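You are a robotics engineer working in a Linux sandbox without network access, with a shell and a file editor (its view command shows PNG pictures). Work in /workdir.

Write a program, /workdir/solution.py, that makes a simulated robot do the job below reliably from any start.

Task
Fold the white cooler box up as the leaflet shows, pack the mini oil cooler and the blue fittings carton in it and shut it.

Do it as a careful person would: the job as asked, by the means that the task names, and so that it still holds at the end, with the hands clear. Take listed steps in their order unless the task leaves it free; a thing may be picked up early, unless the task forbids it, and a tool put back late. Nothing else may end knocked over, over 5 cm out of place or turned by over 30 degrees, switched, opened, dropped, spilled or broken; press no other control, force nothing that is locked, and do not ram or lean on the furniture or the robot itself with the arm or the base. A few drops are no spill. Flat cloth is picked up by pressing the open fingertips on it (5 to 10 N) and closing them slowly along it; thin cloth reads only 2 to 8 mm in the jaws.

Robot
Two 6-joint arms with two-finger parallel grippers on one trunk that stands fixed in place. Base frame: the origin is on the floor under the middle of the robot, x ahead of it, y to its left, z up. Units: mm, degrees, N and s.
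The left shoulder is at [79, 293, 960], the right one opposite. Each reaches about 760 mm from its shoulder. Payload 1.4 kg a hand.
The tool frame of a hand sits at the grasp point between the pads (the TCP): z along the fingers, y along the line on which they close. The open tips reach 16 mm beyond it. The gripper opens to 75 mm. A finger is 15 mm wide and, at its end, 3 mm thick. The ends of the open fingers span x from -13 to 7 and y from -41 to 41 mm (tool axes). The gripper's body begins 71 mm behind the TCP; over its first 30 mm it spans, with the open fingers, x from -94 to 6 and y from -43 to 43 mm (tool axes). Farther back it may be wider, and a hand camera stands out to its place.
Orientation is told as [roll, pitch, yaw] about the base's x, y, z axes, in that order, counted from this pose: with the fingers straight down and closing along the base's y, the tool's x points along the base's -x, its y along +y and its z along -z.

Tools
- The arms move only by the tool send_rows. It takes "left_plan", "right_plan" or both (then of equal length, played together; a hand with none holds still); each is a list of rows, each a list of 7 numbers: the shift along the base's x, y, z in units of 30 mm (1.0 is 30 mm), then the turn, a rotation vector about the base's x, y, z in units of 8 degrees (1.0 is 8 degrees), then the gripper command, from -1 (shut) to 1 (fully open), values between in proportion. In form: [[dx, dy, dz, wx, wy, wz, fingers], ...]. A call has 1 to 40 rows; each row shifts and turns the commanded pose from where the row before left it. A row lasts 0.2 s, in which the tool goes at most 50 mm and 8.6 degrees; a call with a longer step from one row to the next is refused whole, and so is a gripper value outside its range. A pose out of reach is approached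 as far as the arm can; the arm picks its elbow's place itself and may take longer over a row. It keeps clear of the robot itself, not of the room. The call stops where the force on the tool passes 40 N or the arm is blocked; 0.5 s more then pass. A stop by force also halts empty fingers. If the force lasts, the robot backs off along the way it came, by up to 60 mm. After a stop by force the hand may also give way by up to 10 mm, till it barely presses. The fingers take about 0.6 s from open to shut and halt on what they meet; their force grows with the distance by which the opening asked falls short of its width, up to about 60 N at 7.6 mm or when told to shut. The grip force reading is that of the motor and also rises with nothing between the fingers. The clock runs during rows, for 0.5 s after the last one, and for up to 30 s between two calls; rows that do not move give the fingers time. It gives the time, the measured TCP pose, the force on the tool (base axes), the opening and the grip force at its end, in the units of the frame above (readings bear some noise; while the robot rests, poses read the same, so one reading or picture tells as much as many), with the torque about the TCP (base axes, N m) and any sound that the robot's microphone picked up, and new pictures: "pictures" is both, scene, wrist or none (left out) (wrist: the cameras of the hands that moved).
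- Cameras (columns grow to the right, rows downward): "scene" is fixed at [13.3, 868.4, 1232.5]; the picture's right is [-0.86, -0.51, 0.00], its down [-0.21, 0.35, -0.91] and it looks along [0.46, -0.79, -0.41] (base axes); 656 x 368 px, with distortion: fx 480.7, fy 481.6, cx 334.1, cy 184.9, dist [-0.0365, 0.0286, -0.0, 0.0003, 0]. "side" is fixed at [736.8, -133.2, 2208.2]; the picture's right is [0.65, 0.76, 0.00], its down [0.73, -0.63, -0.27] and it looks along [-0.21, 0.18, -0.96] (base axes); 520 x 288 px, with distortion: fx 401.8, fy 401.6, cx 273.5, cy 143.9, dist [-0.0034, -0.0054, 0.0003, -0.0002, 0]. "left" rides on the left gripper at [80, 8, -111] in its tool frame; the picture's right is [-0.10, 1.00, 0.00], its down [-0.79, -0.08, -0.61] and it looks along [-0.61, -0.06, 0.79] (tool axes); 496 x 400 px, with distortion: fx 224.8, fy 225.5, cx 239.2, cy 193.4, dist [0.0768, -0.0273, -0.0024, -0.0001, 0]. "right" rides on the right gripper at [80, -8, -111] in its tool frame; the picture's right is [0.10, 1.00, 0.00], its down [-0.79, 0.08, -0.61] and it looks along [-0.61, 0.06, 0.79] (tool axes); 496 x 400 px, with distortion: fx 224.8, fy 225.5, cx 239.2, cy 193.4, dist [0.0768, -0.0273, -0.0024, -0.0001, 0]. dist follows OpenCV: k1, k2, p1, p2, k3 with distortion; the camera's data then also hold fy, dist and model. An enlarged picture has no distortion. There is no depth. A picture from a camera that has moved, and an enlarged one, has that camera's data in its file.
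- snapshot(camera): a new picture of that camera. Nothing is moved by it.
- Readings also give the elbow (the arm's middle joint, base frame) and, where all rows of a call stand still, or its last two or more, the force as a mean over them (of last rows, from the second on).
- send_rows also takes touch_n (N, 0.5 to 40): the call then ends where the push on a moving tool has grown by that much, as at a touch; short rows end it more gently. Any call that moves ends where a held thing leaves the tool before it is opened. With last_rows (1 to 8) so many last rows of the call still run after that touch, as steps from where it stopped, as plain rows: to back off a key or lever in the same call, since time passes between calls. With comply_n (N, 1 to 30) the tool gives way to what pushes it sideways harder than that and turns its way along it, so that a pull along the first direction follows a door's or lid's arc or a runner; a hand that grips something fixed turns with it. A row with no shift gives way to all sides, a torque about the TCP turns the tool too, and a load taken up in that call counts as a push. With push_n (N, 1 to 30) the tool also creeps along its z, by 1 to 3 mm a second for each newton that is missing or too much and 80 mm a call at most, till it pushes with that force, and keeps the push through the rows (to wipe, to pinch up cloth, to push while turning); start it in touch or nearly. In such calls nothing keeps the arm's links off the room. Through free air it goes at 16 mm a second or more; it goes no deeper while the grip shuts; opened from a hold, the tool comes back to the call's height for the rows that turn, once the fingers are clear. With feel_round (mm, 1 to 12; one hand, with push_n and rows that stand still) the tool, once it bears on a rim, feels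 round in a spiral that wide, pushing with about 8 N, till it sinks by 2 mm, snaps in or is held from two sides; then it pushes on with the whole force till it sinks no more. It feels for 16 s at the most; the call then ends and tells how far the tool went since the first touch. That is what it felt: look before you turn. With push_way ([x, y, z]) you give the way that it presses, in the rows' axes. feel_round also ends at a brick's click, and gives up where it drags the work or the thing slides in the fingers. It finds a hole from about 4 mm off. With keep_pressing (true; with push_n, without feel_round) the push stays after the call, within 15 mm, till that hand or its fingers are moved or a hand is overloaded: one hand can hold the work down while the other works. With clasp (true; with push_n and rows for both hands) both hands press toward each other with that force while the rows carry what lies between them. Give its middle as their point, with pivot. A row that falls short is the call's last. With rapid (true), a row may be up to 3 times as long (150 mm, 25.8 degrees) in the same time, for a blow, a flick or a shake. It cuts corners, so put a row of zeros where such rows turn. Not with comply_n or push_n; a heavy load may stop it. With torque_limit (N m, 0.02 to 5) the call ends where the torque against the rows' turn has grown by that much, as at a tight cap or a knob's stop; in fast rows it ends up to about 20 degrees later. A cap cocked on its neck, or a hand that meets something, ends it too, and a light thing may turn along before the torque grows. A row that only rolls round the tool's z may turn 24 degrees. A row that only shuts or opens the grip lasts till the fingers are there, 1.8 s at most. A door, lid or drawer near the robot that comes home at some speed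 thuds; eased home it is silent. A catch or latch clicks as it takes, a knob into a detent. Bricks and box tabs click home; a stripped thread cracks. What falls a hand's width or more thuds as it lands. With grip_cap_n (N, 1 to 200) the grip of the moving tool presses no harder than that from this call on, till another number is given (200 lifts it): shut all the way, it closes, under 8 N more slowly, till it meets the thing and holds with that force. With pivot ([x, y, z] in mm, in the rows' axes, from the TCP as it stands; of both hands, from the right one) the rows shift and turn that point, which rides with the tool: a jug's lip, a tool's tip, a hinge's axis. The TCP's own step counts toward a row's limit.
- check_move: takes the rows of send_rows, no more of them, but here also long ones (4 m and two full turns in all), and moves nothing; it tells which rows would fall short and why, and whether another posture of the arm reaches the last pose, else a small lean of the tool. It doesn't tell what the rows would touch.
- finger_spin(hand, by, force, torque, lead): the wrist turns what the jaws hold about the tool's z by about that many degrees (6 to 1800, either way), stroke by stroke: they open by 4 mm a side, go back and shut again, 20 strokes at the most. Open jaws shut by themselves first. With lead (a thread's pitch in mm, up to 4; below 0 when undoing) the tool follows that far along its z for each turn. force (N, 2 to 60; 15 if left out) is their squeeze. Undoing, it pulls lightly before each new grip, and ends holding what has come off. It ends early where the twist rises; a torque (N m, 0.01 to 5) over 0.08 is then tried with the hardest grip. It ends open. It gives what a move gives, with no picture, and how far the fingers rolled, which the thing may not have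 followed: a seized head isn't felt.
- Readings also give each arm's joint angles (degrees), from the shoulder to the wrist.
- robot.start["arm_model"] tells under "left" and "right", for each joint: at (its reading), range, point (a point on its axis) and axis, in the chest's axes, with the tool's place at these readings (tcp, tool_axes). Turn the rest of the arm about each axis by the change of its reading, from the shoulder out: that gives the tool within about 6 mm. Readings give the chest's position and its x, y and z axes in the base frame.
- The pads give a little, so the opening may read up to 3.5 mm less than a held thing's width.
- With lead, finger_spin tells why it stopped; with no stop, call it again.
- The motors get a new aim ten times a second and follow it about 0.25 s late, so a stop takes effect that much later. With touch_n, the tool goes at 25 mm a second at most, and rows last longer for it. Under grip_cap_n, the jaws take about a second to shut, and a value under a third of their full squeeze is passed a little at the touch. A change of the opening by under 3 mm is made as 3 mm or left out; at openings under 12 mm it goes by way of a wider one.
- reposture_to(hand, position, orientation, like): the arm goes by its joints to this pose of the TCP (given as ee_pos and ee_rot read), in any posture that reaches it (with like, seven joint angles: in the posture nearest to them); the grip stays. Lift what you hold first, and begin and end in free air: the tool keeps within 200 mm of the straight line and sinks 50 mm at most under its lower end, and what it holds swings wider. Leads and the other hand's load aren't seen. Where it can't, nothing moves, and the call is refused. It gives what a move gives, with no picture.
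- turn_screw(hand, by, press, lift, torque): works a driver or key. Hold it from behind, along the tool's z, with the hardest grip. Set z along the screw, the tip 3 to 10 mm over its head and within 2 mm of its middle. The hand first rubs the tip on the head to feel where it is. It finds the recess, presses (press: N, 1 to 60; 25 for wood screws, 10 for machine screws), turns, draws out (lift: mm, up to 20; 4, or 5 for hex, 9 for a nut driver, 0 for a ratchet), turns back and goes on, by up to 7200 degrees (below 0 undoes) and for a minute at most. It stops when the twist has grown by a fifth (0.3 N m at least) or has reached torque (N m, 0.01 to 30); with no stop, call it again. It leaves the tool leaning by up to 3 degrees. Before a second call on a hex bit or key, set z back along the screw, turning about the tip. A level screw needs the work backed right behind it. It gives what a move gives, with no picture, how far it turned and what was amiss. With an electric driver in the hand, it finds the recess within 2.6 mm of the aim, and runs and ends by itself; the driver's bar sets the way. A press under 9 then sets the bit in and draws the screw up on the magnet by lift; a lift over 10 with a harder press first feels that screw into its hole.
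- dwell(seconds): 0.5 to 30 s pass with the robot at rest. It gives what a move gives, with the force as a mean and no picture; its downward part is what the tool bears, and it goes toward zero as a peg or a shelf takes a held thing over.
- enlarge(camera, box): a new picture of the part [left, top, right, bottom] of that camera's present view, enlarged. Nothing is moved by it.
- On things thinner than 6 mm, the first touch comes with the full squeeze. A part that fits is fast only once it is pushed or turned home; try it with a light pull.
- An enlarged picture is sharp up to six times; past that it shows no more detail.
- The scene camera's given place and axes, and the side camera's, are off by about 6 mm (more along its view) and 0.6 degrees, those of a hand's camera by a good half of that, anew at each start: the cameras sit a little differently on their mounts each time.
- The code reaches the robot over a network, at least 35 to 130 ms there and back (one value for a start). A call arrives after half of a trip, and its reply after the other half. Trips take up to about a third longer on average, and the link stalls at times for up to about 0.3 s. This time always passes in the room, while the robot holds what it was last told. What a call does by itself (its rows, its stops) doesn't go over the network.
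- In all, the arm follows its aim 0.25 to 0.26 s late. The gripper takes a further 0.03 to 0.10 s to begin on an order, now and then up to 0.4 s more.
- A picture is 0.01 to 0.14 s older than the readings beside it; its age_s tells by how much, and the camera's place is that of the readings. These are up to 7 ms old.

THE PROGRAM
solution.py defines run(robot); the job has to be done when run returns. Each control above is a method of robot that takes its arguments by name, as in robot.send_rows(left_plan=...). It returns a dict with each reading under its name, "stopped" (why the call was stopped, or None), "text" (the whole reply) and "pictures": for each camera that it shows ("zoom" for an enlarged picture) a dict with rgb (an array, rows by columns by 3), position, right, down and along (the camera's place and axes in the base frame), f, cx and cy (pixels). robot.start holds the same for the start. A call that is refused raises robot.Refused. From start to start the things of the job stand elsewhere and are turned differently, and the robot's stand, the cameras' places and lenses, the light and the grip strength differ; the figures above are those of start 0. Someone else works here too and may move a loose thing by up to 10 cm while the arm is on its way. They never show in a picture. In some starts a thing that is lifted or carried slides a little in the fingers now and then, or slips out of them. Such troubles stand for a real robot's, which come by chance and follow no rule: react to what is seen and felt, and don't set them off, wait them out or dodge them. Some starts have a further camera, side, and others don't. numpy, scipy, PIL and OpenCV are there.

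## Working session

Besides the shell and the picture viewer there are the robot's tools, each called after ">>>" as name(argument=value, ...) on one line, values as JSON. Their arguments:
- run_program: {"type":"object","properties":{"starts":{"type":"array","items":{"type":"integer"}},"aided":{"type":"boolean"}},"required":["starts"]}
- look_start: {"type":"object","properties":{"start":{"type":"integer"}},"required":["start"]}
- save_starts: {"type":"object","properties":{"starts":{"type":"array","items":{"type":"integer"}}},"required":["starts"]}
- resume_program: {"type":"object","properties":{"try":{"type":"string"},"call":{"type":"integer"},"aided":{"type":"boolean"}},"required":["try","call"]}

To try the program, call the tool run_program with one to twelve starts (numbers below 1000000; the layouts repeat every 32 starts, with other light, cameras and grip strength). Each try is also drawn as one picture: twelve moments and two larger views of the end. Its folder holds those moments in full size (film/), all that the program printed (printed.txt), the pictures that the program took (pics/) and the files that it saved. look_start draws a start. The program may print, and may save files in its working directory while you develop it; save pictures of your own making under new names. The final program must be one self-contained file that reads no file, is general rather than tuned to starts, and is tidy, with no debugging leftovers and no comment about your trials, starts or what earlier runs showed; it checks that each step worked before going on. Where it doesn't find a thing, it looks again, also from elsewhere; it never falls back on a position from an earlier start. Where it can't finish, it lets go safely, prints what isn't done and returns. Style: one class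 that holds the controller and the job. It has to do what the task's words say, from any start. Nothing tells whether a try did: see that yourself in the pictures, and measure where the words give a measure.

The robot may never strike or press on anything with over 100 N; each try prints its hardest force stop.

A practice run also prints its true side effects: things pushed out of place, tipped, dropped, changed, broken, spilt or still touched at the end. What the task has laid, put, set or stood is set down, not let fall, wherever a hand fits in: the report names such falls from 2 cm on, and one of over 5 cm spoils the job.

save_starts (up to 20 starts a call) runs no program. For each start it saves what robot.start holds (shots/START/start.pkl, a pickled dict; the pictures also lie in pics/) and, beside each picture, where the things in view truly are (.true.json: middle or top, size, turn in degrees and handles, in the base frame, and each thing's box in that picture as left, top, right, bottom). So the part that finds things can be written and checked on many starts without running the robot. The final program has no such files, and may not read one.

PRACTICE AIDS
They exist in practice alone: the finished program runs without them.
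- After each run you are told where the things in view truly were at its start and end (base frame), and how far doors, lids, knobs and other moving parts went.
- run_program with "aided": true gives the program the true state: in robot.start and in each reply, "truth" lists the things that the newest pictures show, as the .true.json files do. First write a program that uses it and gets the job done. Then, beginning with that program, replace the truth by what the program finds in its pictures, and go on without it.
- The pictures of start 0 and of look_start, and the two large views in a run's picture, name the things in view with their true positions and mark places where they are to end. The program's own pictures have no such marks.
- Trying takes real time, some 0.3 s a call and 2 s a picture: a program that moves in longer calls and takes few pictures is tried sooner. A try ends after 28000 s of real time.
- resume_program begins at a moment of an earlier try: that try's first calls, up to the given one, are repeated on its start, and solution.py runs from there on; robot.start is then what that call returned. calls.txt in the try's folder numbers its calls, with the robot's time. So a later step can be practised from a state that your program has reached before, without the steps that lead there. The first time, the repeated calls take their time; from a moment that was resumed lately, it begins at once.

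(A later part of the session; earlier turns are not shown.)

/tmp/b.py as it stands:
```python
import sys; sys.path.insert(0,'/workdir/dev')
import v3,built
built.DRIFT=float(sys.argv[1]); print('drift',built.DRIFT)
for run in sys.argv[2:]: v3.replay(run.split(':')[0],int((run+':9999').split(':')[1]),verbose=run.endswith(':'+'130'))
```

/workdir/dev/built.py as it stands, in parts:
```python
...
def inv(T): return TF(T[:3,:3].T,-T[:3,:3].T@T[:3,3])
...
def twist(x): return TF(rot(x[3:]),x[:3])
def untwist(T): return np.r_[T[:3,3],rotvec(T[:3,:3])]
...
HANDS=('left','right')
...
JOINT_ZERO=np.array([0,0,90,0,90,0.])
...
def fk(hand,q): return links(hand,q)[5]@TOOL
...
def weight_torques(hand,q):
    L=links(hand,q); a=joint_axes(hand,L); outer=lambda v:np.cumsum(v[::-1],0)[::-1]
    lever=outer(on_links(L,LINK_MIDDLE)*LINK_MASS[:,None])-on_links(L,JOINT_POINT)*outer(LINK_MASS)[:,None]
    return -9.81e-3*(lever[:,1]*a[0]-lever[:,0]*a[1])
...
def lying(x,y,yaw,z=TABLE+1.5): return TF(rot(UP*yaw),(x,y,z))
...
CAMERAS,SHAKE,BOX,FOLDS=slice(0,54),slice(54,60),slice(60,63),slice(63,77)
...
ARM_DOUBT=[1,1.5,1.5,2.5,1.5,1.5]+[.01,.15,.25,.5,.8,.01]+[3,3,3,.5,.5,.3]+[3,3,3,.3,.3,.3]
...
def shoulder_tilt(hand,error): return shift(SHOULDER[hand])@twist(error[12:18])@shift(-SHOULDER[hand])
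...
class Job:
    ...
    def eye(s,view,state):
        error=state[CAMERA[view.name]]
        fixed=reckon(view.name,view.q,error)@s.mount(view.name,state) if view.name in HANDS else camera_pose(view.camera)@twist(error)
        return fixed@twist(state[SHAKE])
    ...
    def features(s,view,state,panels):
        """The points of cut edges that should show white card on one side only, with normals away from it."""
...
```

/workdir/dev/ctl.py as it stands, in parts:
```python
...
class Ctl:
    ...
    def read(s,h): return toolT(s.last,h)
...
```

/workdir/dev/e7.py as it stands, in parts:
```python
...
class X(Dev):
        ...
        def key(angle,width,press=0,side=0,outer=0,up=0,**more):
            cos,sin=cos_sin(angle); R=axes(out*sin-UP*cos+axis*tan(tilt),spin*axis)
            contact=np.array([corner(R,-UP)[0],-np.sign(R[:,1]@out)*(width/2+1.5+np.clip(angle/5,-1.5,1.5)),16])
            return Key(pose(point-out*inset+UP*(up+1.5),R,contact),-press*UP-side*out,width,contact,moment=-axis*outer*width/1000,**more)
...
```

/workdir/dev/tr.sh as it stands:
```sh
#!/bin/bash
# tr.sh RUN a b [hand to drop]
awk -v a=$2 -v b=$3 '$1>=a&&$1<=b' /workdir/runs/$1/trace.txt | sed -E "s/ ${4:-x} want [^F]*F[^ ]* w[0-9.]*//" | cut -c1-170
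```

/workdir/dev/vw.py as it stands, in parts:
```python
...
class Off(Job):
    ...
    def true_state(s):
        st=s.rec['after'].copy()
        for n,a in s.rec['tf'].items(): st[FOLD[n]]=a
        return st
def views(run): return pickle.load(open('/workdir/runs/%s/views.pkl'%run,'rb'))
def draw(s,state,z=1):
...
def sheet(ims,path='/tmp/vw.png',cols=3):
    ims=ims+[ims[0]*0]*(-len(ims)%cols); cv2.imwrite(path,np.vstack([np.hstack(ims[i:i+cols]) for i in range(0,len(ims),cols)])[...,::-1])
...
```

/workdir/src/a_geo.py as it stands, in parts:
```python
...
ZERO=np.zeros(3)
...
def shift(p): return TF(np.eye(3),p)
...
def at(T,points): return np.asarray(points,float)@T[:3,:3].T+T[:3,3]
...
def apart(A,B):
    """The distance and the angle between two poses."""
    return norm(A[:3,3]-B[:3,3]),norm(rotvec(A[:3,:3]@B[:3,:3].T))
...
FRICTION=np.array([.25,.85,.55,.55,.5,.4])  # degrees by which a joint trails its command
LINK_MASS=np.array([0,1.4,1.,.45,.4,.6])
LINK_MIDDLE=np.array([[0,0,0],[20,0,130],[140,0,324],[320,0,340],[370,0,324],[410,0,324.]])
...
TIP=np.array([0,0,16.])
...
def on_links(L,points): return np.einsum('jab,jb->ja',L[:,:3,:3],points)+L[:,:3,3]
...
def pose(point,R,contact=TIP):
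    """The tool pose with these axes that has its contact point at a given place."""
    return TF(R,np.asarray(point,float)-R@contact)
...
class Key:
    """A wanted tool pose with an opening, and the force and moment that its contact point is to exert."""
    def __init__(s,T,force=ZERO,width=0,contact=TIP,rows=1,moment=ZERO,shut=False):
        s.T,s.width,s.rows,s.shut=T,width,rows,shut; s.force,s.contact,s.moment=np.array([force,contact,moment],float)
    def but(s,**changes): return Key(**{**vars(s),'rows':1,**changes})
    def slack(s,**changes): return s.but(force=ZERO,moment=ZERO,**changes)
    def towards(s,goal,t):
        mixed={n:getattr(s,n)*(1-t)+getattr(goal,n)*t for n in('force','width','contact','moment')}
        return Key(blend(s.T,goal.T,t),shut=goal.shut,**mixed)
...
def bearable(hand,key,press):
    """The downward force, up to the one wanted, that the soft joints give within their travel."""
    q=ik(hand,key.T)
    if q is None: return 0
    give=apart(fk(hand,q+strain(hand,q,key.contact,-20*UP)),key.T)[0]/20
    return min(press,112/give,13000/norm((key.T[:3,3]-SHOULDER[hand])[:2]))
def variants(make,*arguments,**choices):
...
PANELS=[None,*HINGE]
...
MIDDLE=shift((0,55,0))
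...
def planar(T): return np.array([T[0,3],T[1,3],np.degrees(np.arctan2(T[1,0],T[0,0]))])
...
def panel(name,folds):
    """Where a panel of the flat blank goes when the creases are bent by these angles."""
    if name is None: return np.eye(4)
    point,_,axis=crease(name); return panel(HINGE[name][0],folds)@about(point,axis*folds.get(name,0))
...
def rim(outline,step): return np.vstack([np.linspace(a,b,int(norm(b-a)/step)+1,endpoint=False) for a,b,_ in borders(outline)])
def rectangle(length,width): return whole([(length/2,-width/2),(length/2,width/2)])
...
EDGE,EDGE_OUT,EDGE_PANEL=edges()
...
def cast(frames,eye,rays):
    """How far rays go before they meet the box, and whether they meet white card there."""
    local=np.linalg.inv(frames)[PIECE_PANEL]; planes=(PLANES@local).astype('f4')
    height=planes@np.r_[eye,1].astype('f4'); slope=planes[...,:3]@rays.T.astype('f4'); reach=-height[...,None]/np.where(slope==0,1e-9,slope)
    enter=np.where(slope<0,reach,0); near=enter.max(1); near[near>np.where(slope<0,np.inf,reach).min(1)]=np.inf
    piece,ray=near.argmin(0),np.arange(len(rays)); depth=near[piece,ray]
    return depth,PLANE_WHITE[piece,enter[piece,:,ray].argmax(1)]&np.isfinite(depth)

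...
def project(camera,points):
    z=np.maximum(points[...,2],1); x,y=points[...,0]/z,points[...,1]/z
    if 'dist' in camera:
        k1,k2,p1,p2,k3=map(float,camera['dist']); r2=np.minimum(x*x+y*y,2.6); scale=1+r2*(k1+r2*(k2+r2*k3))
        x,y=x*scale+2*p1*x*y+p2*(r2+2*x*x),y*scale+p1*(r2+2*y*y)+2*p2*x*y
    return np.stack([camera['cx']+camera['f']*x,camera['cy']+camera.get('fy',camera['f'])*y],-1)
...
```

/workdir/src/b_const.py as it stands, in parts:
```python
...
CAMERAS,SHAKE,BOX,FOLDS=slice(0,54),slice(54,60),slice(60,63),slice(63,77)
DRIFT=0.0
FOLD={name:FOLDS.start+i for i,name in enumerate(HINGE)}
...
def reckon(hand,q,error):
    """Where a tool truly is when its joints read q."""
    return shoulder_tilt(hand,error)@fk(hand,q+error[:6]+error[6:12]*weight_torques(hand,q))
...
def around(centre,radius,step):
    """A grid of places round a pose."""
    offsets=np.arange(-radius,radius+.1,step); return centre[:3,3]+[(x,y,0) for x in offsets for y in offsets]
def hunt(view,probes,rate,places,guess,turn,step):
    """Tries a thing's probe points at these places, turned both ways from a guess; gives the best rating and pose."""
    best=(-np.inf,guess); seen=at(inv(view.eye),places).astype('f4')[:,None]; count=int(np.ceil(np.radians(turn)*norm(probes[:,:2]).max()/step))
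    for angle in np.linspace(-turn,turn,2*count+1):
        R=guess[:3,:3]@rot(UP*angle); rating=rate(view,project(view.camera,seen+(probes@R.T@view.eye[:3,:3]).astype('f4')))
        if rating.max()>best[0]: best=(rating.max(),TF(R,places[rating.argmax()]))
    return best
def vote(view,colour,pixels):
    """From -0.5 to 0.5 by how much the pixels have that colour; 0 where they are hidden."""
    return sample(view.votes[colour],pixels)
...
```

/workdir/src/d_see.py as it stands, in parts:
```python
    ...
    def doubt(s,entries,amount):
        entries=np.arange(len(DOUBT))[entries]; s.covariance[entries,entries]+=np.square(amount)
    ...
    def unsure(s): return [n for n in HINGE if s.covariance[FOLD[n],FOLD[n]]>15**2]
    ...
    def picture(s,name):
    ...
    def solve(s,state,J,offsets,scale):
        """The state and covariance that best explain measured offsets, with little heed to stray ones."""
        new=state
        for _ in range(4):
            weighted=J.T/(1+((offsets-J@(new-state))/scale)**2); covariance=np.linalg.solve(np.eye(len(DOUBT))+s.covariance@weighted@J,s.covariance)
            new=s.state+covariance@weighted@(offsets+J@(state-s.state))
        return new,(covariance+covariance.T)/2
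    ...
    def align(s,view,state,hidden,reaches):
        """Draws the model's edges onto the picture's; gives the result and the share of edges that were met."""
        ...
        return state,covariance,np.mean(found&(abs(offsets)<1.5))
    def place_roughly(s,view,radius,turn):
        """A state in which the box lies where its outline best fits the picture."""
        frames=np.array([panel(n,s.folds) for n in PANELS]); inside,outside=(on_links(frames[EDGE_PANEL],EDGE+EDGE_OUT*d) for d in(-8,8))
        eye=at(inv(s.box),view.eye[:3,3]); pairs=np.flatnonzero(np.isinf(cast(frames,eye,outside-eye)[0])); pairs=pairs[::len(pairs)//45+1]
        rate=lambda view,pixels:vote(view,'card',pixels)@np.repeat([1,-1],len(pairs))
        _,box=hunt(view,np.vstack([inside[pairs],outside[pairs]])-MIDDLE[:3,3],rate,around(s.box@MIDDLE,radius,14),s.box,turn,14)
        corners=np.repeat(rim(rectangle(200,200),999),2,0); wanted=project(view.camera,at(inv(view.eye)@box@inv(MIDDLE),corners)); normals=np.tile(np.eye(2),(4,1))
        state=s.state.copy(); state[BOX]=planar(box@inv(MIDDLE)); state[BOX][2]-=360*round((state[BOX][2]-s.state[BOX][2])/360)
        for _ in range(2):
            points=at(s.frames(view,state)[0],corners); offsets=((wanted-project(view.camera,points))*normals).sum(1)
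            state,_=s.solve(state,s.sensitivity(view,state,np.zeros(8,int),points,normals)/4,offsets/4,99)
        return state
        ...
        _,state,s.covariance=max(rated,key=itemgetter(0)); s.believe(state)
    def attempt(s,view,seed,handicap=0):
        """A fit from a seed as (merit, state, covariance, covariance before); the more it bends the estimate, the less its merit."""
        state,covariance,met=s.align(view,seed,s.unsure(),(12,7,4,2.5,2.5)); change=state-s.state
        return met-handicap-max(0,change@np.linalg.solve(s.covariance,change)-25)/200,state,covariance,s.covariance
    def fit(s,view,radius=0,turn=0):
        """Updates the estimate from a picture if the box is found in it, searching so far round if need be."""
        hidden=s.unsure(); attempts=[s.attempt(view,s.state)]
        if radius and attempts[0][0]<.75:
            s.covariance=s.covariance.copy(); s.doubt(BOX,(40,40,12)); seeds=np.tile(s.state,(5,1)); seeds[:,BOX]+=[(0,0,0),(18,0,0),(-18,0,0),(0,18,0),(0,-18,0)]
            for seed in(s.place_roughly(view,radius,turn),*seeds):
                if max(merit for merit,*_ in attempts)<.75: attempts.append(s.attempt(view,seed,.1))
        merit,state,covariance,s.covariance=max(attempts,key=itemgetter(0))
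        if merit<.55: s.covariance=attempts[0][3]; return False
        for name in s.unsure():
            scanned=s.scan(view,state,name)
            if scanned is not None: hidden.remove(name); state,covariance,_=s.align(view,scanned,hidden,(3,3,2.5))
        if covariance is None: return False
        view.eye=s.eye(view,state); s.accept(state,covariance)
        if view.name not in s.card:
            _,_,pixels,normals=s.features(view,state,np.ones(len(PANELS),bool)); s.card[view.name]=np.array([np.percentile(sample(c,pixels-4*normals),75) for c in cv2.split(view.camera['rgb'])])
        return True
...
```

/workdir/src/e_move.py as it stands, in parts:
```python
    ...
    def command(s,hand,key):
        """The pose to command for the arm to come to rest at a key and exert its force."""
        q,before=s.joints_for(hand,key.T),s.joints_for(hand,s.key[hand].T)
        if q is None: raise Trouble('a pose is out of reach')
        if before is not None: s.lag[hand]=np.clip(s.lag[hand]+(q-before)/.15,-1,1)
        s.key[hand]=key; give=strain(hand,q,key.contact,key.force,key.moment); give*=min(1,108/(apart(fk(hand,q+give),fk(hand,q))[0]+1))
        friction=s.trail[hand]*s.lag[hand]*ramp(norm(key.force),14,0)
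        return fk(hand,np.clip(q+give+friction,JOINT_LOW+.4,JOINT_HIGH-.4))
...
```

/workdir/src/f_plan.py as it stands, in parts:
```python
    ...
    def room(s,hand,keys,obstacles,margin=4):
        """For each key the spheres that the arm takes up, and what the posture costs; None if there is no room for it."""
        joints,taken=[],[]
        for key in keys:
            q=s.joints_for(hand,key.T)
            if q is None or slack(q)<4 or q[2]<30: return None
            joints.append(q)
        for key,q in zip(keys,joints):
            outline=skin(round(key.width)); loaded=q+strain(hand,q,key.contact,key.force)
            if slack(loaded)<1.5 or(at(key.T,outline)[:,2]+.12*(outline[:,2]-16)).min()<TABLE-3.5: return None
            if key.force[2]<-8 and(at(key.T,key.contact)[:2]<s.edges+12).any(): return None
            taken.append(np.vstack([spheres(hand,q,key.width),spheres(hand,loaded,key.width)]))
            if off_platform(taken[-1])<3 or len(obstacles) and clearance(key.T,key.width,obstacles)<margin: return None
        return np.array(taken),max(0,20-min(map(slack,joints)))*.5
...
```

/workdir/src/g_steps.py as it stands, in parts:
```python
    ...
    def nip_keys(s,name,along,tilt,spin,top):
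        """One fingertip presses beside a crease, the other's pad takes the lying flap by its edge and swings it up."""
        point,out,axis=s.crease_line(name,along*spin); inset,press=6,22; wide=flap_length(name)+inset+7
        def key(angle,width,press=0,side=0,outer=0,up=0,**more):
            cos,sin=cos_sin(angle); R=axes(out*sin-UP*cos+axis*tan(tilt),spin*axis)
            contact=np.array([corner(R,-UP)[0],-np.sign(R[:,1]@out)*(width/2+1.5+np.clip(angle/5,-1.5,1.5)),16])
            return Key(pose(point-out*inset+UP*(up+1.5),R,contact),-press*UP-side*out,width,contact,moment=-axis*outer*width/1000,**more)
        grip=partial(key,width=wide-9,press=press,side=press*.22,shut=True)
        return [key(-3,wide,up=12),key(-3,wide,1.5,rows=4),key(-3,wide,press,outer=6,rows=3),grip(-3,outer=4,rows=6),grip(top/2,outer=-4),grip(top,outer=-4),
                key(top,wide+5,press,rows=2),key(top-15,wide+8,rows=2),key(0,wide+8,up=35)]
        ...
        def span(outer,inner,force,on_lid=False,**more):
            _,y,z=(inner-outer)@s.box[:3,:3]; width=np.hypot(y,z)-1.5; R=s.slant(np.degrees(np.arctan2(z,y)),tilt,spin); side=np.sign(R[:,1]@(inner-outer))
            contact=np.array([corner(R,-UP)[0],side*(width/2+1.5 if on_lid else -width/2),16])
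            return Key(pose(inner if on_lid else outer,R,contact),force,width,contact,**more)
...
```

```bash
cd /workdir && cat dev/build.py && cat > dev/build.py <<'E'
import glob,os
t=''.join(open(f).read() for f in sorted(glob.glob('/workdir/src/*.py'))); p='/workdir/dev/built.py'
if not os.path.exists(p) or open(p).read()!=t: open(p+str(os.getpid()),'w').write(t); os.replace(p+str(os.getpid()),p)
E
cd dev; python3 build.py; export OMP_NUM_THREADS=1; python3 /tmp/b.py 0 072_start1:130 072_start1:280 072_start4 > /tmp/o1 2>&1 & python3 /tmp/b.py 0.004 072_start1:130 072_start1:280 072_start4 > /tmp/o2 2>&1; wait; cut -c1-1300 /tmp/o1 /tmp/o2
```

```text
import glob
open('/workdir/dev/built.py','w').write(''.join(open(f).read() for f in sorted(glob.glob('/workdir/src/?_*.py'))))
drift 0.0
072_start1 found 38/39 chi med 4 90% 22 max 2088 shake 90% 1.9 max 2.9 met 0.932 jump 0.89 folds 0.14 box 13.6
6l chi3 sh0.0 m99 j35 | 7r chi50 sh0.1 m99 j21 | 9l chi12 sh0.3 m98 j26 | 10r chi18 sh1.7 m85 j3 | 12l chi4 sh0.6 m100 j2 | 13r chi9 sh1.3 m99 j2 | 15l chi1 sh0.2 m100 j1 | 16r chi20 sh2.1 m99 j3 | 18r chi6 sh1.3 m99 j3 | 22r chi3 sh1.1 m99 j1 | 34r chi1 sh0.8 m98 j0 | 37l chi2 sh0.4 m100 j2 | 37r chi13 sh1.6 m89 j3 | 43l chi0 sh0.0 m100 j8 | 43r chi5 sh1.3 m99 j0 | 46l chi8 sh1.6 m94 j2 | 46r chi6 sh1.6 m93 j1 | 52l chi2 sh0.2 m54 j12 | 52r chi2088 sh0.4 m97 j42 | 54r chi10 sh1.0 m94 j3 | 55r chi1 sh0.7 m100 j0 | 58l chi14 sh2.8 m84 j1 | 58r chi8 sh2.2 m99 j1 | 60r chi3 sh1.4 m97 j0 | 64r chi4 sh1.8 m90 j0 | 73r chi1 sh0.2 m99 j3 | 75r chi1 sh0.5 m100 j1 | 79r chi1 sh0.9 m98 j0 | 89r chi4 sh0.5 m94 j6 | 91l chi29 sh1.8 m92 j6 | 93l chi3 sh1.2 m91 j0 | 101l chi1 sh0.6 m88 j5 | 103l chi330 sh0.6 m69 j8 | 107l ! | 113l chi0 sh0.1 m97 j1 | 115r chi6 sh1.0 m91 j2 | 119r chi17 sh2.9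 m82 j1 | 127r chi0 sh0.1 m100 j1 | 129r chi4 sh0.8 m76 j1
072_start1 found 76/77 chi med 5 90% 19 max 2088 shake 90% 2.4 max 4.1 met 0.873 jump 0.73 folds 0.34 box 14.4
072_start4 found 117/127 chi med 5 90% 13 max 110 shake 90% 2.3 max 4.5 met 0.856 jump 0.66 folds 0.53 box 3.9
drift 0.004
072_start1 found 38/39 chi med 4 90% 22 max 1959 shake 90% 1.8 max 2.8 met 0.936 jump 0.89 folds 0.14 box 13.6
6l chi3 sh0.0 m99 j35 | 7r chi50 sh0.1 m99 j21 | 9l chi11 sh0.3 m98 j26 | 10r chi18 sh1.7 m86 j3 | 12l chi4 sh0.6 m100 j2 | 13r chi8 sh1.3 m99 j2 | 15l chi1 sh0.2 m100 j1 | 16r chi19 sh2.0 m99 j3 | 18r chi6 sh1.3 m99 j3 | 22r chi3 sh1.1 m99 j1 | 34r chi1 sh0.8 m98 j0 | 37l chi2 sh0.4 m100 j2 | 37r chi13 sh1.6 m89 j3 | 43l chi0 sh0.0 m100 j8 | 43r chi5 sh1.2 m99 j0 | 46l chi8 sh1.6 m94 j2 | 46r chi6 sh1.6 m93 j1 | 52l chi2 sh0.3 m54 j12 | 52r chi1959 sh0.3 m97 j42 | 54r chi9 sh0.9 m94 j3 | 55r chi1 sh0.6 m100 j0 | 58l chi13 sh2.6 m87 j1 | 58r chi9 sh2.2 m100 j1 | 60r chi3 sh1.4 m97 j0 | 64r chi4 sh1.7 m94 j0 | 73r chi1 sh0.2 m99 j3 | 75r chi1 sh0.5 m100 j1 | 79r chi1 sh0.8 m99 j0 | 89r chi4 sh0.5 m95 j6 | 91l chi27 sh1.7 m93 j6 | 93l chi3 sh1.2 m91 j0 | 101l chi1 sh0.5 m88 j5 | 103l chi310 sh0.5 m68 j8 | 107l ! | 113l chi0 sh0.1 m95 j1 | 115r chi6 sh0.9 m92 j2 | 119r chi16 sh2.8 m85 j1 | 127r chi0 sh0.1 m100 j1 | 129r chi4 sh0.7 m76 j1
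072_start1 found 76/77 chi med 5 90% 19 max 1959 shake 90% 2.4 max 4.0 met 0.880 jump 0.76 folds 0.34 box 14.5
072_start4 found 116/127 chi med 4 90% 13 max 109 shake 90% 2.1 max 4.4 met 0.863 jump 0.68 folds 0.52 box 3.2
```

```bash
cd /workdir && cat > /tmp/a.py <<'E'
import sys; sys.path.insert(0,'/workdir/dev')
from vw import *
r=[r for r in views('072_start1') if r['n']==52][0]; s=Off(r); ims=[]
st=s.state.copy(); ims.append(draw(s,st))
for reach in (12,7,4,2.5):
    st,c,m=s.align(s.view,st,[],(reach,)); print(st[BOX],m); ims.append(draw(s,st))
st=s.place_roughly(s.view,120,40); print('rough',st[BOX]); ims.append(draw(s,st))
for d in [(0,0),(18,0),(-18,0),(0,18),(0,-18),(10,10),(25,0),(10,-10)]:
    st=s.state.copy(); st[BOX][:2]+=d; a=s.attempt(s.view,st); print(d,a[0],a[1][BOX])
sheet(ims)
E
OMP_NUM_THREADS=1 python3 /tmp/a.py
```

```text
[408.8   1.9 -50. ] 0.0
[403.3   5.4 -51.1] 0.13333333333333333
[403.    5.3 -51. ] 0.559322033898305
[402.9   5.2 -51. ] 0.576271186440678
rough [406.   6. -46.]
(0, 0) 0.5423728813559322 [403.2   4.7 -50.9]
(18, 0) 0.1232876712328767 [471.5 -19.1 -37.8]
(-18, 0) 0.543859649122807 [398.8   8.4 -48.6]
(0, 18) 0.11940298507462686 [421.   22.2 -45.1]
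(0, -18) 0.27941176470588236 [426.7 -24.3 -50. ]
(10, 10) 0.0 [428.   0. -46.]
(25, 0) 0.05263157894736842 [477.2 -13.7 -38.7]
(10, -10) 0.10810810810810811 [473.6 -21.3 -36.8]
```

View /tmp/vw.png

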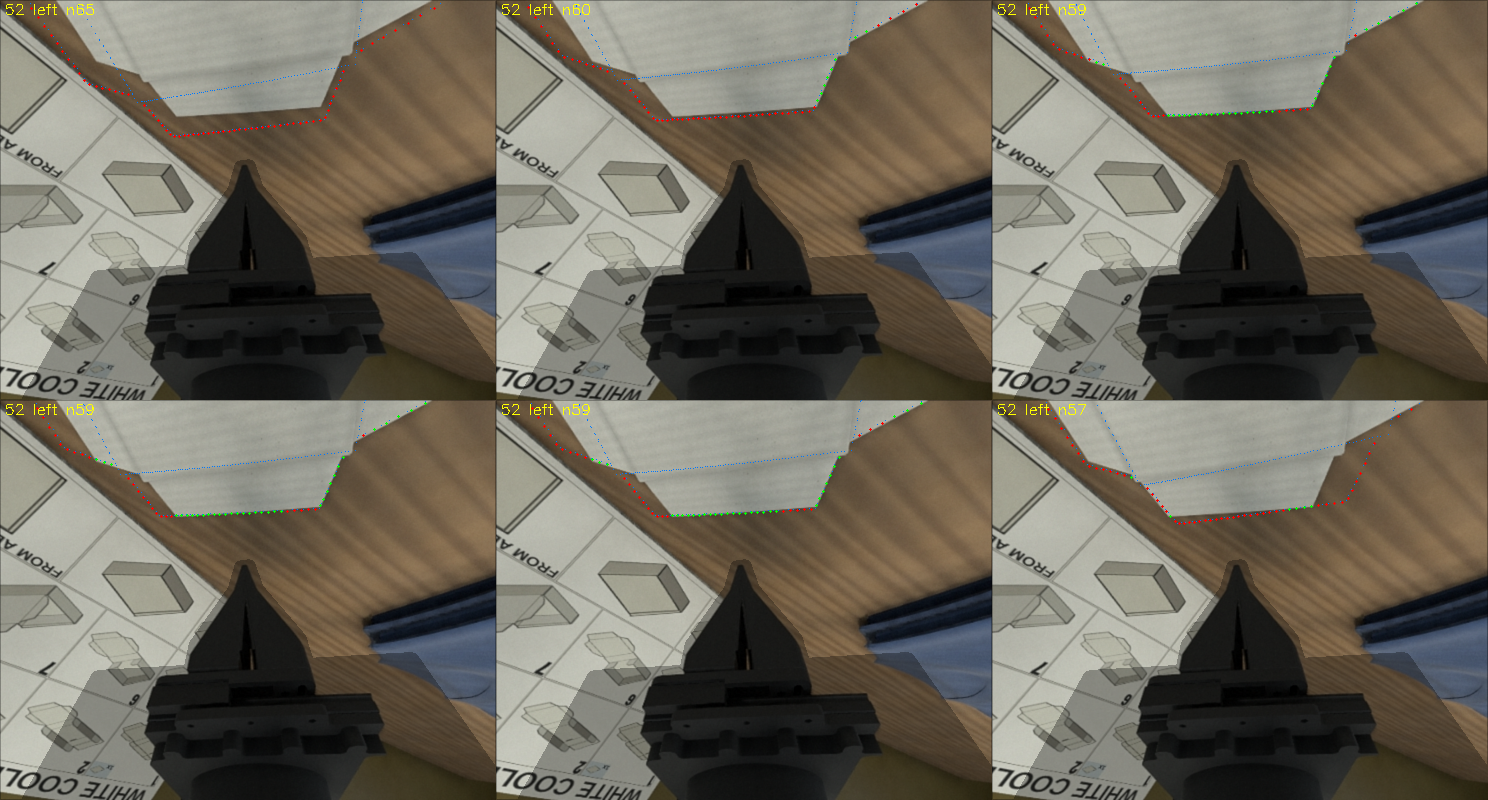

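```bash
cd /workdir && cat > dev/v4.py <<'E'
"""true camera poses from recorded views and the truth"""
from vw import *
def poses(run):
    out=[]
    for r in views(run):
        if r['tb'] is None or len(r['tf'])<14 or r['name'] not in HANDS: continue
        s=Off(r); s.clicks=0; s.outcomes=[]; st=s.true_state(); B=s.box if not r['ok'] else lying(*r['after'][BOX]); best=None
        P=np.diag(np.r_[np.full(54,1e-8),np.square([12,12,12,3,3,3]),np.full(3,1e-8),np.full(14,1e-8)]); s.covariance=P
        for base in (st,):
            E=s.eye(s.view,base); want=lying(*r['tb'])@inv(B)@E; st=base.copy(); st[BOX]=r['tb']; st[SHAKE]=untwist(inv(E)@want); s.state=st.copy()
            st,cov,met=s.align(s.view,st,[],(16,12,12,7,7,4,2.5,2.5,2.5))
            if cov is None: continue
            n=len(s.features(s.view,st,np.ones(15,bool))[0]); out.append(dict(n=r['n'],hand=r['name'],q=s.view.q,E=s.eye(s.view,st),cov=cov[SHAKE,SHAKE],met=met,count=n,mount=r['mounts'][r['name']],after=r['after'],age=r['camera'].get('age_s')))
    pickle.dump(out,open('/tmp/poses_%s.pkl'%run,'wb')); print(run,len(out),np.mean([o['met']>.8 for o in out]))
for run in sys.argv[1:]: poses(run)
E
cd dev; export OMP_NUM_THREADS=1; python3 v4.py 072_start1 072_start0 & python3 v4.py 072_start3 072_start4; wait
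cat > /tmp/c.py <<'E'
import sys,pickle; sys.path.insert(0,'/workdir/dev')
from built import *
from scipy.optimize import least_squares
np.set_printoptions(precision=2,suppress=True,linewidth=200)
def model(o,x,kind):
    h,q=o['hand'],o['q']; t=o['t']; dq=x[:6]+x[6:12]*t
    if kind=='play': dq=dq+x[24:30]*np.tanh(t/o['w'])
    if kind=='gain': dq=dq+x[24:30]*(q-JOINT_ZERO)/57
    if kind=='sin': dq=dq+x[24:30]*np.sin(np.radians(q))+x[30:36]*np.cos(np.radians(q))
    return shoulder_tilt(h,x)@fk(h,q+dq)@o['mount']@twist(x[18:24])
for run in sys.argv[1:]:
  O=pickle.load(open('/tmp/poses_%s.pkl'%run,'rb'))
  for h in HANDS:
    A=[o for o in O if o['hand']==h and o['met']>.75 and o['count']>45]
    for o in A: o['t']=weight_torques(h,o['q']); o['w']=.05; o['L']=np.linalg.cholesky(np.linalg.inv(o['cov']+np.diag(np.square([.4]*3+[.1]*3)))).T
    for kind in('base','play','gain'):
        D=np.r_[ARM_DOUBT,[1.]*12]
        f=lambda x:np.concatenate([o['L']@untwist(inv(o['E'])@model(o,x,kind)) for o in A]+[x/D])
        r=least_squares(f,np.zeros(36),loss='soft_l1',f_scale=2,max_nfev=12); chi=(f(r.x)[:-36].reshape(-1,6)**2).sum(1)
        print(run,h,kind,len(A),'med %.1f mean %.1f'%(np.median(chi),chi.mean()),r.x[24:30] if kind!='base' else(r.x[:6],r.x[6:12]),[(A[i]['n'],int(chi[i])) for i in np.argsort(-chi)[:3]],flush=True)
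E
python3 /tmp/c.py 072_start1 072_start0 > /tmp/o1 & python3 /tmp/c.py 072_start3 072_start4 > /tmp/o2; wait; cut -c1-230 /tmp/o1 /tmp/o2
```

```text
072_start1 109 0.7155963302752294
072_start0 122 0.8442622950819673
072_start3 113 0.8584070796460177
072_start4 117 0.8547008547008547
072_start1 left base 44 med 13.0 mean 84.6 (array([ 0.51, -2.18,  1.47, -4.74, -0.02,  0.68]), array([-0.  ,  0.17, -0.1 ,  0.12,  2.2 ,  0.  ])) [(52, 2486), (103, 499), (43, 66)]
072_start1 left play 44 med 8.2 mean 63.6 [-0.    0.05 -0.05  0.03 -0.07  0.  ] [(52, 1927), (103, 455), (250, 53)]
072_start1 left gain 44 med 20.4 mean 104.1 [ 0.66  1.55  0.08 -0.37 -1.29  0.09] [(52, 2748), (103, 459), (43, 120)]
072_start1 right base 45 med 5.4 mean 8.2 (array([-0.67,  0.74,  0.23, -1.16, -2.51, -7.84]), array([-0.  ,  0.02,  0.02,  0.57,  0.64,  0.  ])) [(340, 38), (446, 37), (46, 29)]
072_start1 right play 45 med 5.2 mean 8.1 [ 0.    0.2   0.07  0.06 -0.14  0.  ] [(340, 38), (446, 37), (46, 28)]
072_start1 right gain 45 med 4.2 mean 8.0 [-0.29 -0.01  0.09  0.06 -0.22  0.02] [(446, 41), (46, 38), (340, 36)]
072_start0 left base 62 med 7.7 mean 11.2 (array([-0.24, -0.51,  0.42, -2.19, -1.12, -1.87]), array([0.  , 0.06, 0.05, 0.53, 0.93, 0.  ])) [(380, 66), (378, 52), (555, 35)]
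072_start0 left play 62 med 7.7 mean 11.1 [-0.   -0.15  0.13  0.05  0.09  0.  ] [(380, 65), (378, 48), (555, 33)]
072_start0 left gain 62 med 7.6 mean 11.0 [-0.11 -0.04 -0.15 -0.08 -0.28 -0.01] [(380, 67), (378, 51), (555, 38)]
072_start0 right base 43 med 8.4 mean 11.5 (array([ 0.49,  0.94, -0.2 ,  2.5 ,  0.02, -0.16]), array([0.  , 0.03, 0.06, 0.44, 0.67, 0.  ])) [(555, 58), (533, 37), (484, 34)]
072_start0 right play 43 med 9.5 mean 13.3 [-0.    0.78 -0.35 -0.    0.24  0.  ] [(555, 59), (484, 38), (479, 30)]
072_start0 right gain 43 med 7.9 mean 11.4 [-0.09 -0.13  0.04 -0.08 -0.25  0.03] [(555, 55), (533, 37), (484, 31)]
072_start3 left base 68 med 15.7 mean 22.4 (array([-0.16,  1.  , -0.11,  1.83,  0.29, -1.33]), array([-0.  ,  0.05, -0.1 ,  1.14,  0.73, -0.  ])) [(297, 128), (294, 106), (19, 96)]
072_start3 left play 68 med 6.8 mean 10.0 [0.   0.05 0.16 0.05 0.05 0.  ] [(267, 41), (389, 38), (557, 37)]
072_start3 left gain 68 med 6.5 mean 9.7 [-0.04 -0.04 -0.15 -0.03 -0.92  0.01] [(557, 43), (389, 40), (267, 39)]
072_start3 right base 31 med 7.1 mean 10.7 (array([ 0.23, -0.54,  0.87, -2.6 ,  1.43, -1.6 ]), array([-0.  ,  0.07, -0.02,  0.46,  0.22, -0.  ])) [(557, 67), (533, 28), (353, 24)]
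072_start3 right play 31 med 7.8 mean 10.6 [ 0.   -0.17  0.28  0.07  0.04  0.  ] [(557, 66), (533, 28), (353, 24)]
072_start3 right gain 31 med 7.4 mean 10.5 [-0.24 -0.3  -0.12 -0.21 -0.1  -0.07] [(557, 69), (533, 27), (353, 25)]
072_start4 left base 64 med 7.7 mean 9.7 (array([ 0.35, -0.57,  0.37, -0.62,  1.35,  2.44]), array([0.  , 0.07, 0.08, 0.59, 1.02, 0.  ])) [(555, 44), (481, 29), (27, 24)]
072_start4 left play 64 med 7.4 mean 9.5 [ 0.   -0.19  0.11  0.1   0.07  0.  ] [(555, 41), (481, 30), (46, 23)]
072_start4 left gain 64 med 7.5 mean 9.3 [-0.19 -0.14 -0.13 -0.12 -0.46  0.05] [(555, 46), (481, 24), (27, 23)]
072_start4 right base 38 med 7.6 mean 9.8 (array([ 0.28, -0.82,  0.25,  0.98,  0.07,  4.25]), array([-0.  ,  0.07,  0.05,  0.35,  0.69,  0.  ])) [(555, 76), (201, 21), (279, 15)]
072_start4 right play 38 med 6.5 mean 9.3 [-0.   -0.23  0.09  0.45  0.15  0.  ] [(555, 74), (201, 24), (69, 16)]
072_start4 right gain 38 med 7.4 mean 9.7 [-0.03  0.08 -0.03 -0.14 -0.38  0.07] [(555, 76), (201, 22), (198, 16)]
```

```bash
cd /workdir && cat > /tmp/a.py <<'E'
import sys; sys.path.insert(0,'/workdir/dev')
from vw import *
O=pickle.load(open('/tmp/poses_072_start1.pkl','rb')); V={(r['n'],r['name']):r for r in views('072_start1')}
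good=V[46,'left']['after']; ref=V[46,'left']
B=lying(*ref['tb'])@inv(lying(*good[BOX]))
for o in O:
    if o['hand']=='left' and 37<=o['n']<=113:
        r=V[o['n'],'left']; E=B@reckon('left',o['q'],good[:24])@o['mount']@twist(good[18:24])
        print(o['n'],'q',o['q'],'read',np.array(r['last']['left_joint angles']),'t',weight_torques('left',o['q']).round(2).tolist(),'res',untwist(inv(E)@o['E']),'met %.2f'%o['met'],o['age'],r['last']['left_wrist_force'])
E
OMP_NUM_THREADS=1 python3 /tmp/a.py; dev/tr.sh 072_start1 46 53 R; dev/tr.sh 072_start1 101 110 R
```

```text
37 q [ -8.8  29.2 105.2  38.5  88.9  39.9] read [ -8.8  29.4   0.  104.8  39.   88.9  39.8] t [-0.0, 8.56, 4.6, 0.26, 0.01, 0.0] res [-0.5  2.9  0.5  0.7  0.3 -0.1] met 1.00 0.029 [1.1, -0.9, 0.7]
43 q [-0.7 55.8 58.8 50.7 88.3 42.1] read [-0.8 56.1  0.  58.4 50.9 88.3 42. ] t [-0.0, 12.01, 5.29, 0.45, 0.02, 0.0] res [ 3.5 -0.3 -1.8 -0.3 -0.4 -0.5] met 1.00 0.032 [0.4, 0.5, 0.7]
46 q [-4.4 34.8 95.7 42.1 89.2 40.8] read [-4.4 35.   0.  95.5 42.2 89.2 40.7] t [-0.0, 9.39, 4.74, 0.26, 0.01, -0.0] res [-0.9  0.4 -0.1  0.1 -0.   0.1] met 1.00 0.047 [1.6, 0.2, -1.1]
52 q [ 4.1 70.7 30.7 65.9 87.8 42.4] read [ 4.1 70.8  0.  30.6 66.1 87.7 42.3] t [-0.0, 12.93, 5.26, 0.4, 0.02, -0.0] res [-6.1 13.1 -5.2 -2.6 -1.2 -1.5] met 1.00 0.026 [0.7, 0.1, -0.7]
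58 q [19.4 11.7 88.1 82.7 86.5 20.9] read [19.4 11.7  0.  88.  82.7 86.5 21. ] t [-0.0, 6.5, 4.85, 0.01, 0.03, -0.0] res [-0.3  1.2  0.1 -0.   0.5 -0.1] met 0.99 0.031 [0.7, 0.3, -0.4]
91 q [ 37.2  26.8 109.7  44.3  88.2 -99. ] read [ 37.   26.4   0.  110.2  44.2  88.2 -99.2] t [-0.0, 7.98, 4.31, 0.05, 0.02, 0.0] res [-6.1  1.7  0.7  0.1  0.3 -0.3] met 1.00 0.018 [-0.1, 0.6, 1.0]
93 q [ 37.5  27.9 110.6  39.4  88.2 -98.8] read [ 37.3  27.5   0.  111.3  39.1  88.2 -98.8] t [-0.0, 8.09, 4.3, 0.13, 0.02, -0.0] res [-6.5  1.   1.4 -0.1  0.4 -0. ] met 0.89 0.024 [0.1, -0.1, 1.5]
101 q [  37.8   12.3  128.2   36.1   88.4 -102.6] read [  37.6   11.9    0.   128.7   35.9   88.4 -102.8] t [-0.0, 5.97, 4.24, 0.16, 0.01, 0.0] res [-5.   2.2  1.2 -0.1 -0.   0. ] met 0.87 0.031 [-0.1, -0.1, -0.7]
103 q [ 45.5  66.5  37.2  80.8  90.8 -94.7] read [ 45.4  65.5   0.   40.   79.7  90.8 -94.7] t [-0.0, 12.28, 4.82, -0.05, -0.01, -0.0] res [-2.7  6.5 -4.2 -0.   1.9  1.2] met 0.82 0.019 [-1.0, 1.6, -0.1]
107 q [ 45.1  74.9  35.7  77.1  90.2 -95. ] read [ 45.1  73.7   0.   38.1  75.8  90.2 -95.1] t [-0.0, 12.59, 4.74, -0.13, -0.0, 0.0] res [-4.3  0.4  4.4 -0.4 -1.1 -0.5] met 0.91 0.036 [-0.6, -0.5, 1.2]
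113 q [ 42.5  30.4 130.7 -21.7  84.  -94.7] read [ 42.5  30.4   0.  131.1 -22.1  84.  -94.7] t [-0.0, 8.02, 3.91, 1.03, 0.04, 0.0] res [-3.8  1.8 -0.3 -1.2 -0.2 -0.4] met 0.98 0.045 [-0.6, 0.1, -1.0]
47 t65 l want -176,232,1 at -179,230,2 F4,0,-13 w0.0 r want 151,8,1 at 149,4,0 F1,1,-12 w0.0 |  B441,30,-13 t0
48 t70 l want -45,267,1 at -19,278,-3 F4,-0,-4 w0.0 r want 115,-95,1 at 107,-106,-0 F-3,-6,-12 w0.0 |  B427,12,-47 t0
49 t71 l want -19,278,-3 at -18,282,-0 F1,1,-13 w0.0 r want 107,-106,-0 at 110,-102,2 F-1,0,-12 w0.0 |  B427,12,-47 t0
50 t72 l want -19,278,68 at -21,275,64 F-0,-1,1 w0.0 r want 107,-106,68 at 105,-105,71 F1,0,1 w0.0 |  B427,12,-47 t0
53 t77 l want -275,185,158 at -283,180,155 F0,0,1 w0.0 r want -85,-0,70 at -87,1,72 F-0,-1,-1 w57.6 |  B427,12,-46 t0
102 t152 l want 85,-0,70 at 85,0,76 F2,-0,0 w58.0 r want 281,-233,158 at 284,-235,157 F-1,-1,0 w19.8 |  B367,51,-50 t0
104 t154 l want 86,0,13 at 93,-0,18 F2,1,-1 w58.0 |  B367,51,-50 t0
105 t155 l want 86,0,13 at 85,0,12 F4,0,-2 w58.0 |  B366,52,-50 t0
106 t156 l want 86,0,13 at 86,1,13 F-0,1,-1 w58.0 |  B366,52,-50 t0
108 t157 l want 86,0,13 at 86,1,13 F-0,1,-0 w58.0 |  B366,52,-50 t0
109 t159 l want 86,0,1 at 85,-1,11 F7,2,-25 w57.2 |  B366,52,-50 t0
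110 STOPTEXT time: 162.9 | left_ee_pos: [429.2, -5.1, 742.4] | left_ee_rot: [43.7, -0.8, -140.0] | left_wrist_force: [-0.5, -0.6, 0.2] | left_moment: [-0.04, -0.01, 0.01]
110 t163 l want 86,-0,1 at 78,-1,-8 F-0,1,-0 w0.0 |  B365,53,-50 t0
```

```bash
cd /workdir && python3 - <<'E'
import sys; sys.path.insert(0,'dev'); from ed import *
span('src/d_see.py','    def attempt(s,view,seed,handicap=0):','        for name in s.unsure():','''    def attempts(s,view,radius,turn):
        """Fits to a picture as (merit, state, covariance, covariance before); the more one bends the estimate, the less its merit."""
        def attempt(seed,handicap):
            state,covariance,met=s.align(view,seed,s.unsure(),(12,7,4,2.5,2.5)); change=state-s.state
            return met-handicap-max(0,change@np.linalg.solve(s.covariance,change)-25)/200,state,covariance,s.covariance
        yield attempt(s.state,0)
        if not radius: return
        box=s.search(view,radius,turn); yield attempt(s.placed(view,box),0)
        s.covariance=s.covariance.copy(); s.doubt(BOX,(radius/2,radius/2,turn/2))
        for guess in(box,*(shift(offset)@s.box for offset in(ZERO,(18,0,0),(-18,0,0),(0,18,0),(0,-18,0)))): yield attempt(s.placed(view,guess),.1)
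    def fit(s,view,radius=0,turn=0):
        """Updates the estimate from a picture if the box is found in it, searching so far round if need be."""
        hidden=s.unsure(); best=(.55,None,None,s.covariance)
        for attempt in s.attempts(view,radius,turn):
            best=max(best,attempt,key=itemgetter(0))
            if best[0]>.75: break
        _,state,covariance,s.covariance=best
        if state is None: return False
''')
span('src/d_see.py','    def place_roughly(s,view,radius,turn):','        for _ in range(2):','''    def search(s,view,radius,turn):
        """The pose of the box at which its outline best fits the picture."""
        frames=np.array([panel(n,s.folds) for n in PANELS]); inside,outside=(on_links(frames[EDGE_PANEL],EDGE+EDGE_OUT*d) for d in(-8,8))
        eye=at(inv(s.box),view.eye[:3,3]); pairs=np.flatnonzero(np.isinf(cast(frames,eye,outside-eye)[0])); pairs=pairs[::len(pairs)//45+1]
        rate=lambda view,pixels:vote(view,'card',pixels)@np.repeat([1,-1],len(pairs))
        return hunt(view,np.vstack([inside[pairs],outside[pairs]])-MIDDLE[:3,3],rate,around(s.box@MIDDLE,radius,14),s.box,turn,14)[1]@inv(MIDDLE)
    def placed(s,view,box):
        """The likeliest state in which the picture would show the box as it would now at another pose."""
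        corners=np.repeat(rim(rectangle(200,200),999),2,0); wanted=project(view.camera,at(inv(view.eye)@box,corners)); normals=np.tile(np.eye(2),(4,1))
        state=s.state.copy(); state[BOX]=planar(box); state[BOX][2]-=360*round((state[BOX][2]-s.state[BOX][2])/360)
''')
sub('src/b_const.py',("DRIFT=0.0","DRIFT=.004"))
sub('src/a_geo.py',('''    """A wanted tool pose with an opening, and the force and moment that its contact point is to exert."""
    def __init__(s,T,force=ZERO,width=0,contact=TIP,rows=1,moment=ZERO,shut=False):
        s.T,s.width,s.rows,s.shut=T,width,rows,shut;''','''    """A wanted tool pose with an opening, and the force and moment that its contact point is to exert (if firm, in full)."""
    def __init__(s,T,force=ZERO,width=0,contact=TIP,rows=1,moment=ZERO,shut=False,firm=False):
        s.T,s.width,s.rows,s.shut,s.firm=T,width,rows,shut,firm;'''))
sub('src/f_plan.py',("            if key.force[2]<-8 and(","            if key.firm and apart(fk(hand,loaded),fk(hand,q))[0]>TRAVEL+4: return None\n            if key.force[2]<-8 and("))
sub('src/e_move.py',("give*=min(1,108/","give*=min(1,TRAVEL/"))
sub('src/a_geo.py',("return min(press,112/give,","return min(press,(TRAVEL+4)/give,"),("LINK_MASS=","TRAVEL=108  # how far a command may lie beyond the tool\nLINK_MASS="))
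sub('src/g_steps.py',("side=press*.22,shut=True)","side=press*.22,shut=True,firm=True)"),
 ("[key(-3,wide,up=12),key(-3,wide,1.5,rows=4),key(-3,wide,press,outer=6,rows=3),grip(-3,outer=4,rows=6),","[key(-1,wide,up=12),key(-1,wide,1.5,rows=4),key(-1,wide,press,outer=3,rows=3),grip(-1,outer=2,rows=6),"))
E
cat dev/e7.py; cat dev/map5.py; cd dev; python3 build.py;  export OMP_NUM_THREADS=1; python3 /tmp/b.py 0.004 072_start1:130 072_start1:280 > /tmp/o1 2>&1 & python3 /tmp/b.py 0.004 072_start4 > /tmp/o2 2>&1; wait; cut -c1-1300 /tmp/o1 /tmp/o2
```

```text
from dv import *
class X(Dev):
    def tell(s,hand,tag,name='WT'):
        T=inv(s.box)@s.true_pose(hand); w=s.width(hand); point,out,axis=crease(name); sg=np.sign(T[:3,1]@out); f=lambda k:at(T,(0,k*sg*w/2,16))-point
        a,b=f(-1),f(1); s.trace.append('## %s w%.1f in(%.1f,%.1f) out(%.1f,%.1f) phi%.1f WT%.1f IW%.1f FW%.1f F%s g%.1f B%s'%(tag,w,a@out,a[2],b@out,b[2],np.degrees(np.arcsin(T[2,1]*sg)),s.tf['WT'],s.tf['IW'],s.tf['FW'],fmt(-s.box[:3,:3].T@s.last[hand+'_wrist_force']),s.last[hand+'_grip_force'],np.round(s.tb,1)))
    def nk(s,name,along,tilt,spin,inset=6):
        point,out,axis=s.crease_line(name,along*spin); wide=flap_length(name)+inset+7
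        def key(angle,width,press=0,side=0,outer=0,up=0,**more):
            cos,sin=cos_sin(angle); R=axes(out*sin-UP*cos+axis*tan(tilt),spin*axis)
            contact=np.array([corner(R,-UP)[0],-np.sign(R[:,1]@out)*(width/2+1.5+np.clip(angle/5,-1.5,1.5)),16])
            return Key(pose(point-out*inset+UP*(up+1.5),R,contact),-press*UP-side*out,width,contact,moment=-axis*outer*width/1000,**more)
        return key,wide
    def work(s):
        hand,keys=s.begin(*s.nips('WT')); s.flush()
        for a0,o1,o2,cap in((-3,6,4,11.5),(-1,2,2,11.5),(0,0,0,11.5),(-5,6,6,11.5),(-1,2,2,15)):
            key,wide=s.nk('WT',26,0,1); grip=partial(key,width=wide-9,press=22,side=4.8,shut=True); s.trace.append('## --- %s'%((a0,o1,o2,cap),))
            s.move(hand,key(a0,wide,up=12)); s.settle(hand); s.look(hand,search=(0,0)); key,wide=s.nk('WT',26,0,1); grip=partial(key,width=wide-9,press=22,side=4.8,shut=True)
            s.move(hand,key(a0,wide,up=12)); s.settle(hand); s.tell(hand,'air ')
            s.move(hand,key(a0,wide,1.5,rows=4),key(a0,wide,22,outer=o1,rows=3)); s.tell(hand,'down')
            s.move(hand,grip(a0,outer=o2,rows=6),grip_cap_n=cap); s.tell(hand,'shut')
            s.move(hand,grip(5,outer=-1,rows=2)); s.tell(hand,'5   ')
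            s.move(hand,grip(11,outer=-3,rows=2)); s.tell(hand,'11  '); s.call('dwell',seconds=3); s.tell(hand,'wait')
            s.move(hand,grip(0,rows=2)); s.move(hand,key(0,wide,22,rows=2),key(0,wide,rows=2),key(0,wide,up=14),grip_cap_n=200)
        s.line=''
class Y(X):
    def work(s):
        hand,keys=s.begin(*s.nips('WT')); s.flush(); a0,o1,o2,cap,inset,angles=s.v
        key,wide=s.nk('WT',26,0,1,inset); grip=partial(key,width=wide-9,press=22,side=4.8,shut=True); s.trace.append('## --- %s'%(s.v,))
        s.move(hand,key(a0,wide,up=12)); s.settle(hand)
        s.move(hand,key(a0,wide,1.5,rows=4),key(a0,wide,22,outer=o1,rows=3)); s.tell(hand,'down')
        s.move(hand,grip(a0,outer=o2,rows=6),grip_cap_n=cap); s.tell(hand,'shut')
        for a in angles: s.move(hand,grip(a,outer=-4)); s.tell(hand,'%4d'%a)
        s.call('dwell',seconds=3); s.tell(hand,'wait'); s.move(hand,key(a,wide+5,22,rows=2),key(a-15,wide+8,rows=2),key(0,wide+8,up=35),grip_cap_n=200); s.tell(hand,'free')
        s.line=''
import sys; sys.path.insert(0,'/workdir/dev')
from map4 import *
def co(s,*a,**k):
    if not os.environ.get('PINS'): a=a[:2]
    try: h,m,p=s.choose(*a,**k)
    except Trouble: return 99,'-'
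    return [c for c,mm in a[0] if mm is m][0]+s.room(h,m(),[])[1],h[0]
def sym(*r):
    c=max(x[0] for x in r); h=r[-1][1]
    return '--' if c>=99 else h+str(min(9,int(c/2)))
def flap(a,n,**f): s=job(*a,**f); r=co(s,*s.nips(n)); s=job(*a,**f,**{n:17}); return sym(r,co(s,*s.turns(n))) if r[0]<99 else'--'
def sides(a): return flap(a,'RS')+flap(a,'LS')
def ears(a):
    o=''; f=dict(UPS)
    for n in('RF','LF','LB','RB'): s=job(*a,**f); o+=sym(co(s,*s.ears(n))); f[n]=87
    return o
def front(a):
    s=job(*a,**EARS); o=sym(co(s,*s.nips('IW'))); s=job(*a,**EARS,IW=17); o+=sym(co(s,*s.hoists())); s=job(*a,**EARS,FW=33,IW=52); return o+sym(co(s,*s.rolls()))
def wings(a): return ''.join(flap(a,n,**ROLLED) for n in('RW','LW','TK'))
if __name__=='__main__':
    f=eval(sys.argv[1]); X,Y,W=map(eval,sys.argv[2:5])
    with Pool(2) as p:
        for w in W:
            R=p.map(f,[(x,y,w) for x in X for y in Y]); print('yaw',w,'Y',list(Y))
            for i,x in enumerate(X): print('  ',x,' '.join(R[i*len(Y):(i+1)*len(Y)]))
drift 0.004
072_start1 found 37/39 chi med 5 90% 16 max 2009 shake 90% 1.8 max 2.7 met 0.939 jump 1.03 folds 0.14 box 13.2
6l chi3 sh0.0 m99 j35 | 7r chi8 sh0.1 m99 j21 | 9l chi7 sh0.3 m98 j10 | 10r chi16 sh1.5 m91 j3 | 12l chi3 sh0.6 m100 j2 | 13r chi9 sh1.3 m99 j2 | 15l chi1 sh0.2 m100 j1 | 16r chi16 sh1.8 m99 j3 | 18r chi6 sh1.3 m99 j3 | 22r chi2 sh1.1 m99 j1 | 34r chi1 sh0.7 m98 j0 | 37l chi2 sh0.4 m100 j2 | 37r chi11 sh1.5 m90 j3 | 43l chi0 sh0.1 m100 j7 | 43r chi5 sh1.3 m99 j1 | 46l chi8 sh1.6 m94 j2 | 46r chi6 sh1.6 m93 j1 | 52l chi2 sh0.3 m56 j13 | 52r chi2009 sh0.3 m98 j41 | 54r chi10 sh1.0 m94 j3 | 55r chi1 sh0.6 m100 j0 | 58l chi14 sh2.7 m85 j1 | 58r chi8 sh2.2 m99 j1 | 60r chi3 sh1.4 m99 j0 | 64r chi4 sh1.8 m94 j0 | 73r chi1 sh0.2 m99 j3 | 75r chi1 sh0.5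 m100 j1 | 79r chi1 sh0.8 m98 j0 | 89r chi4 sh0.5 m95 j6 | 91l chi27 sh1.7 m93 j6 | 93l ! | 101l chi1 sh0.4 m89 j4 | 103l chi334 sh0.5 m68 j8 | 107l ! | 113l chi0 sh0.1 m96 j0 | 115r chi6 sh0.9 m92 j2 | 119r chi16 sh2.7 m88 j1 | 127r chi0 sh0.3 m97 j1 | 129r chi5 sh1.3 m75 j1
072_start1 found 75/77 chi med 5 90% 16 max 2009 shake 90% 2.3 max 3.9 met 0.879 jump 0.74 folds 0.35 box 14.1
drift 0.004
072_start4 found 116/127 chi med 4 90% 12 max 109 shake 90% 2.1 max 4.4 met 0.865 jump 0.68 folds 0.52 box 3.2
```

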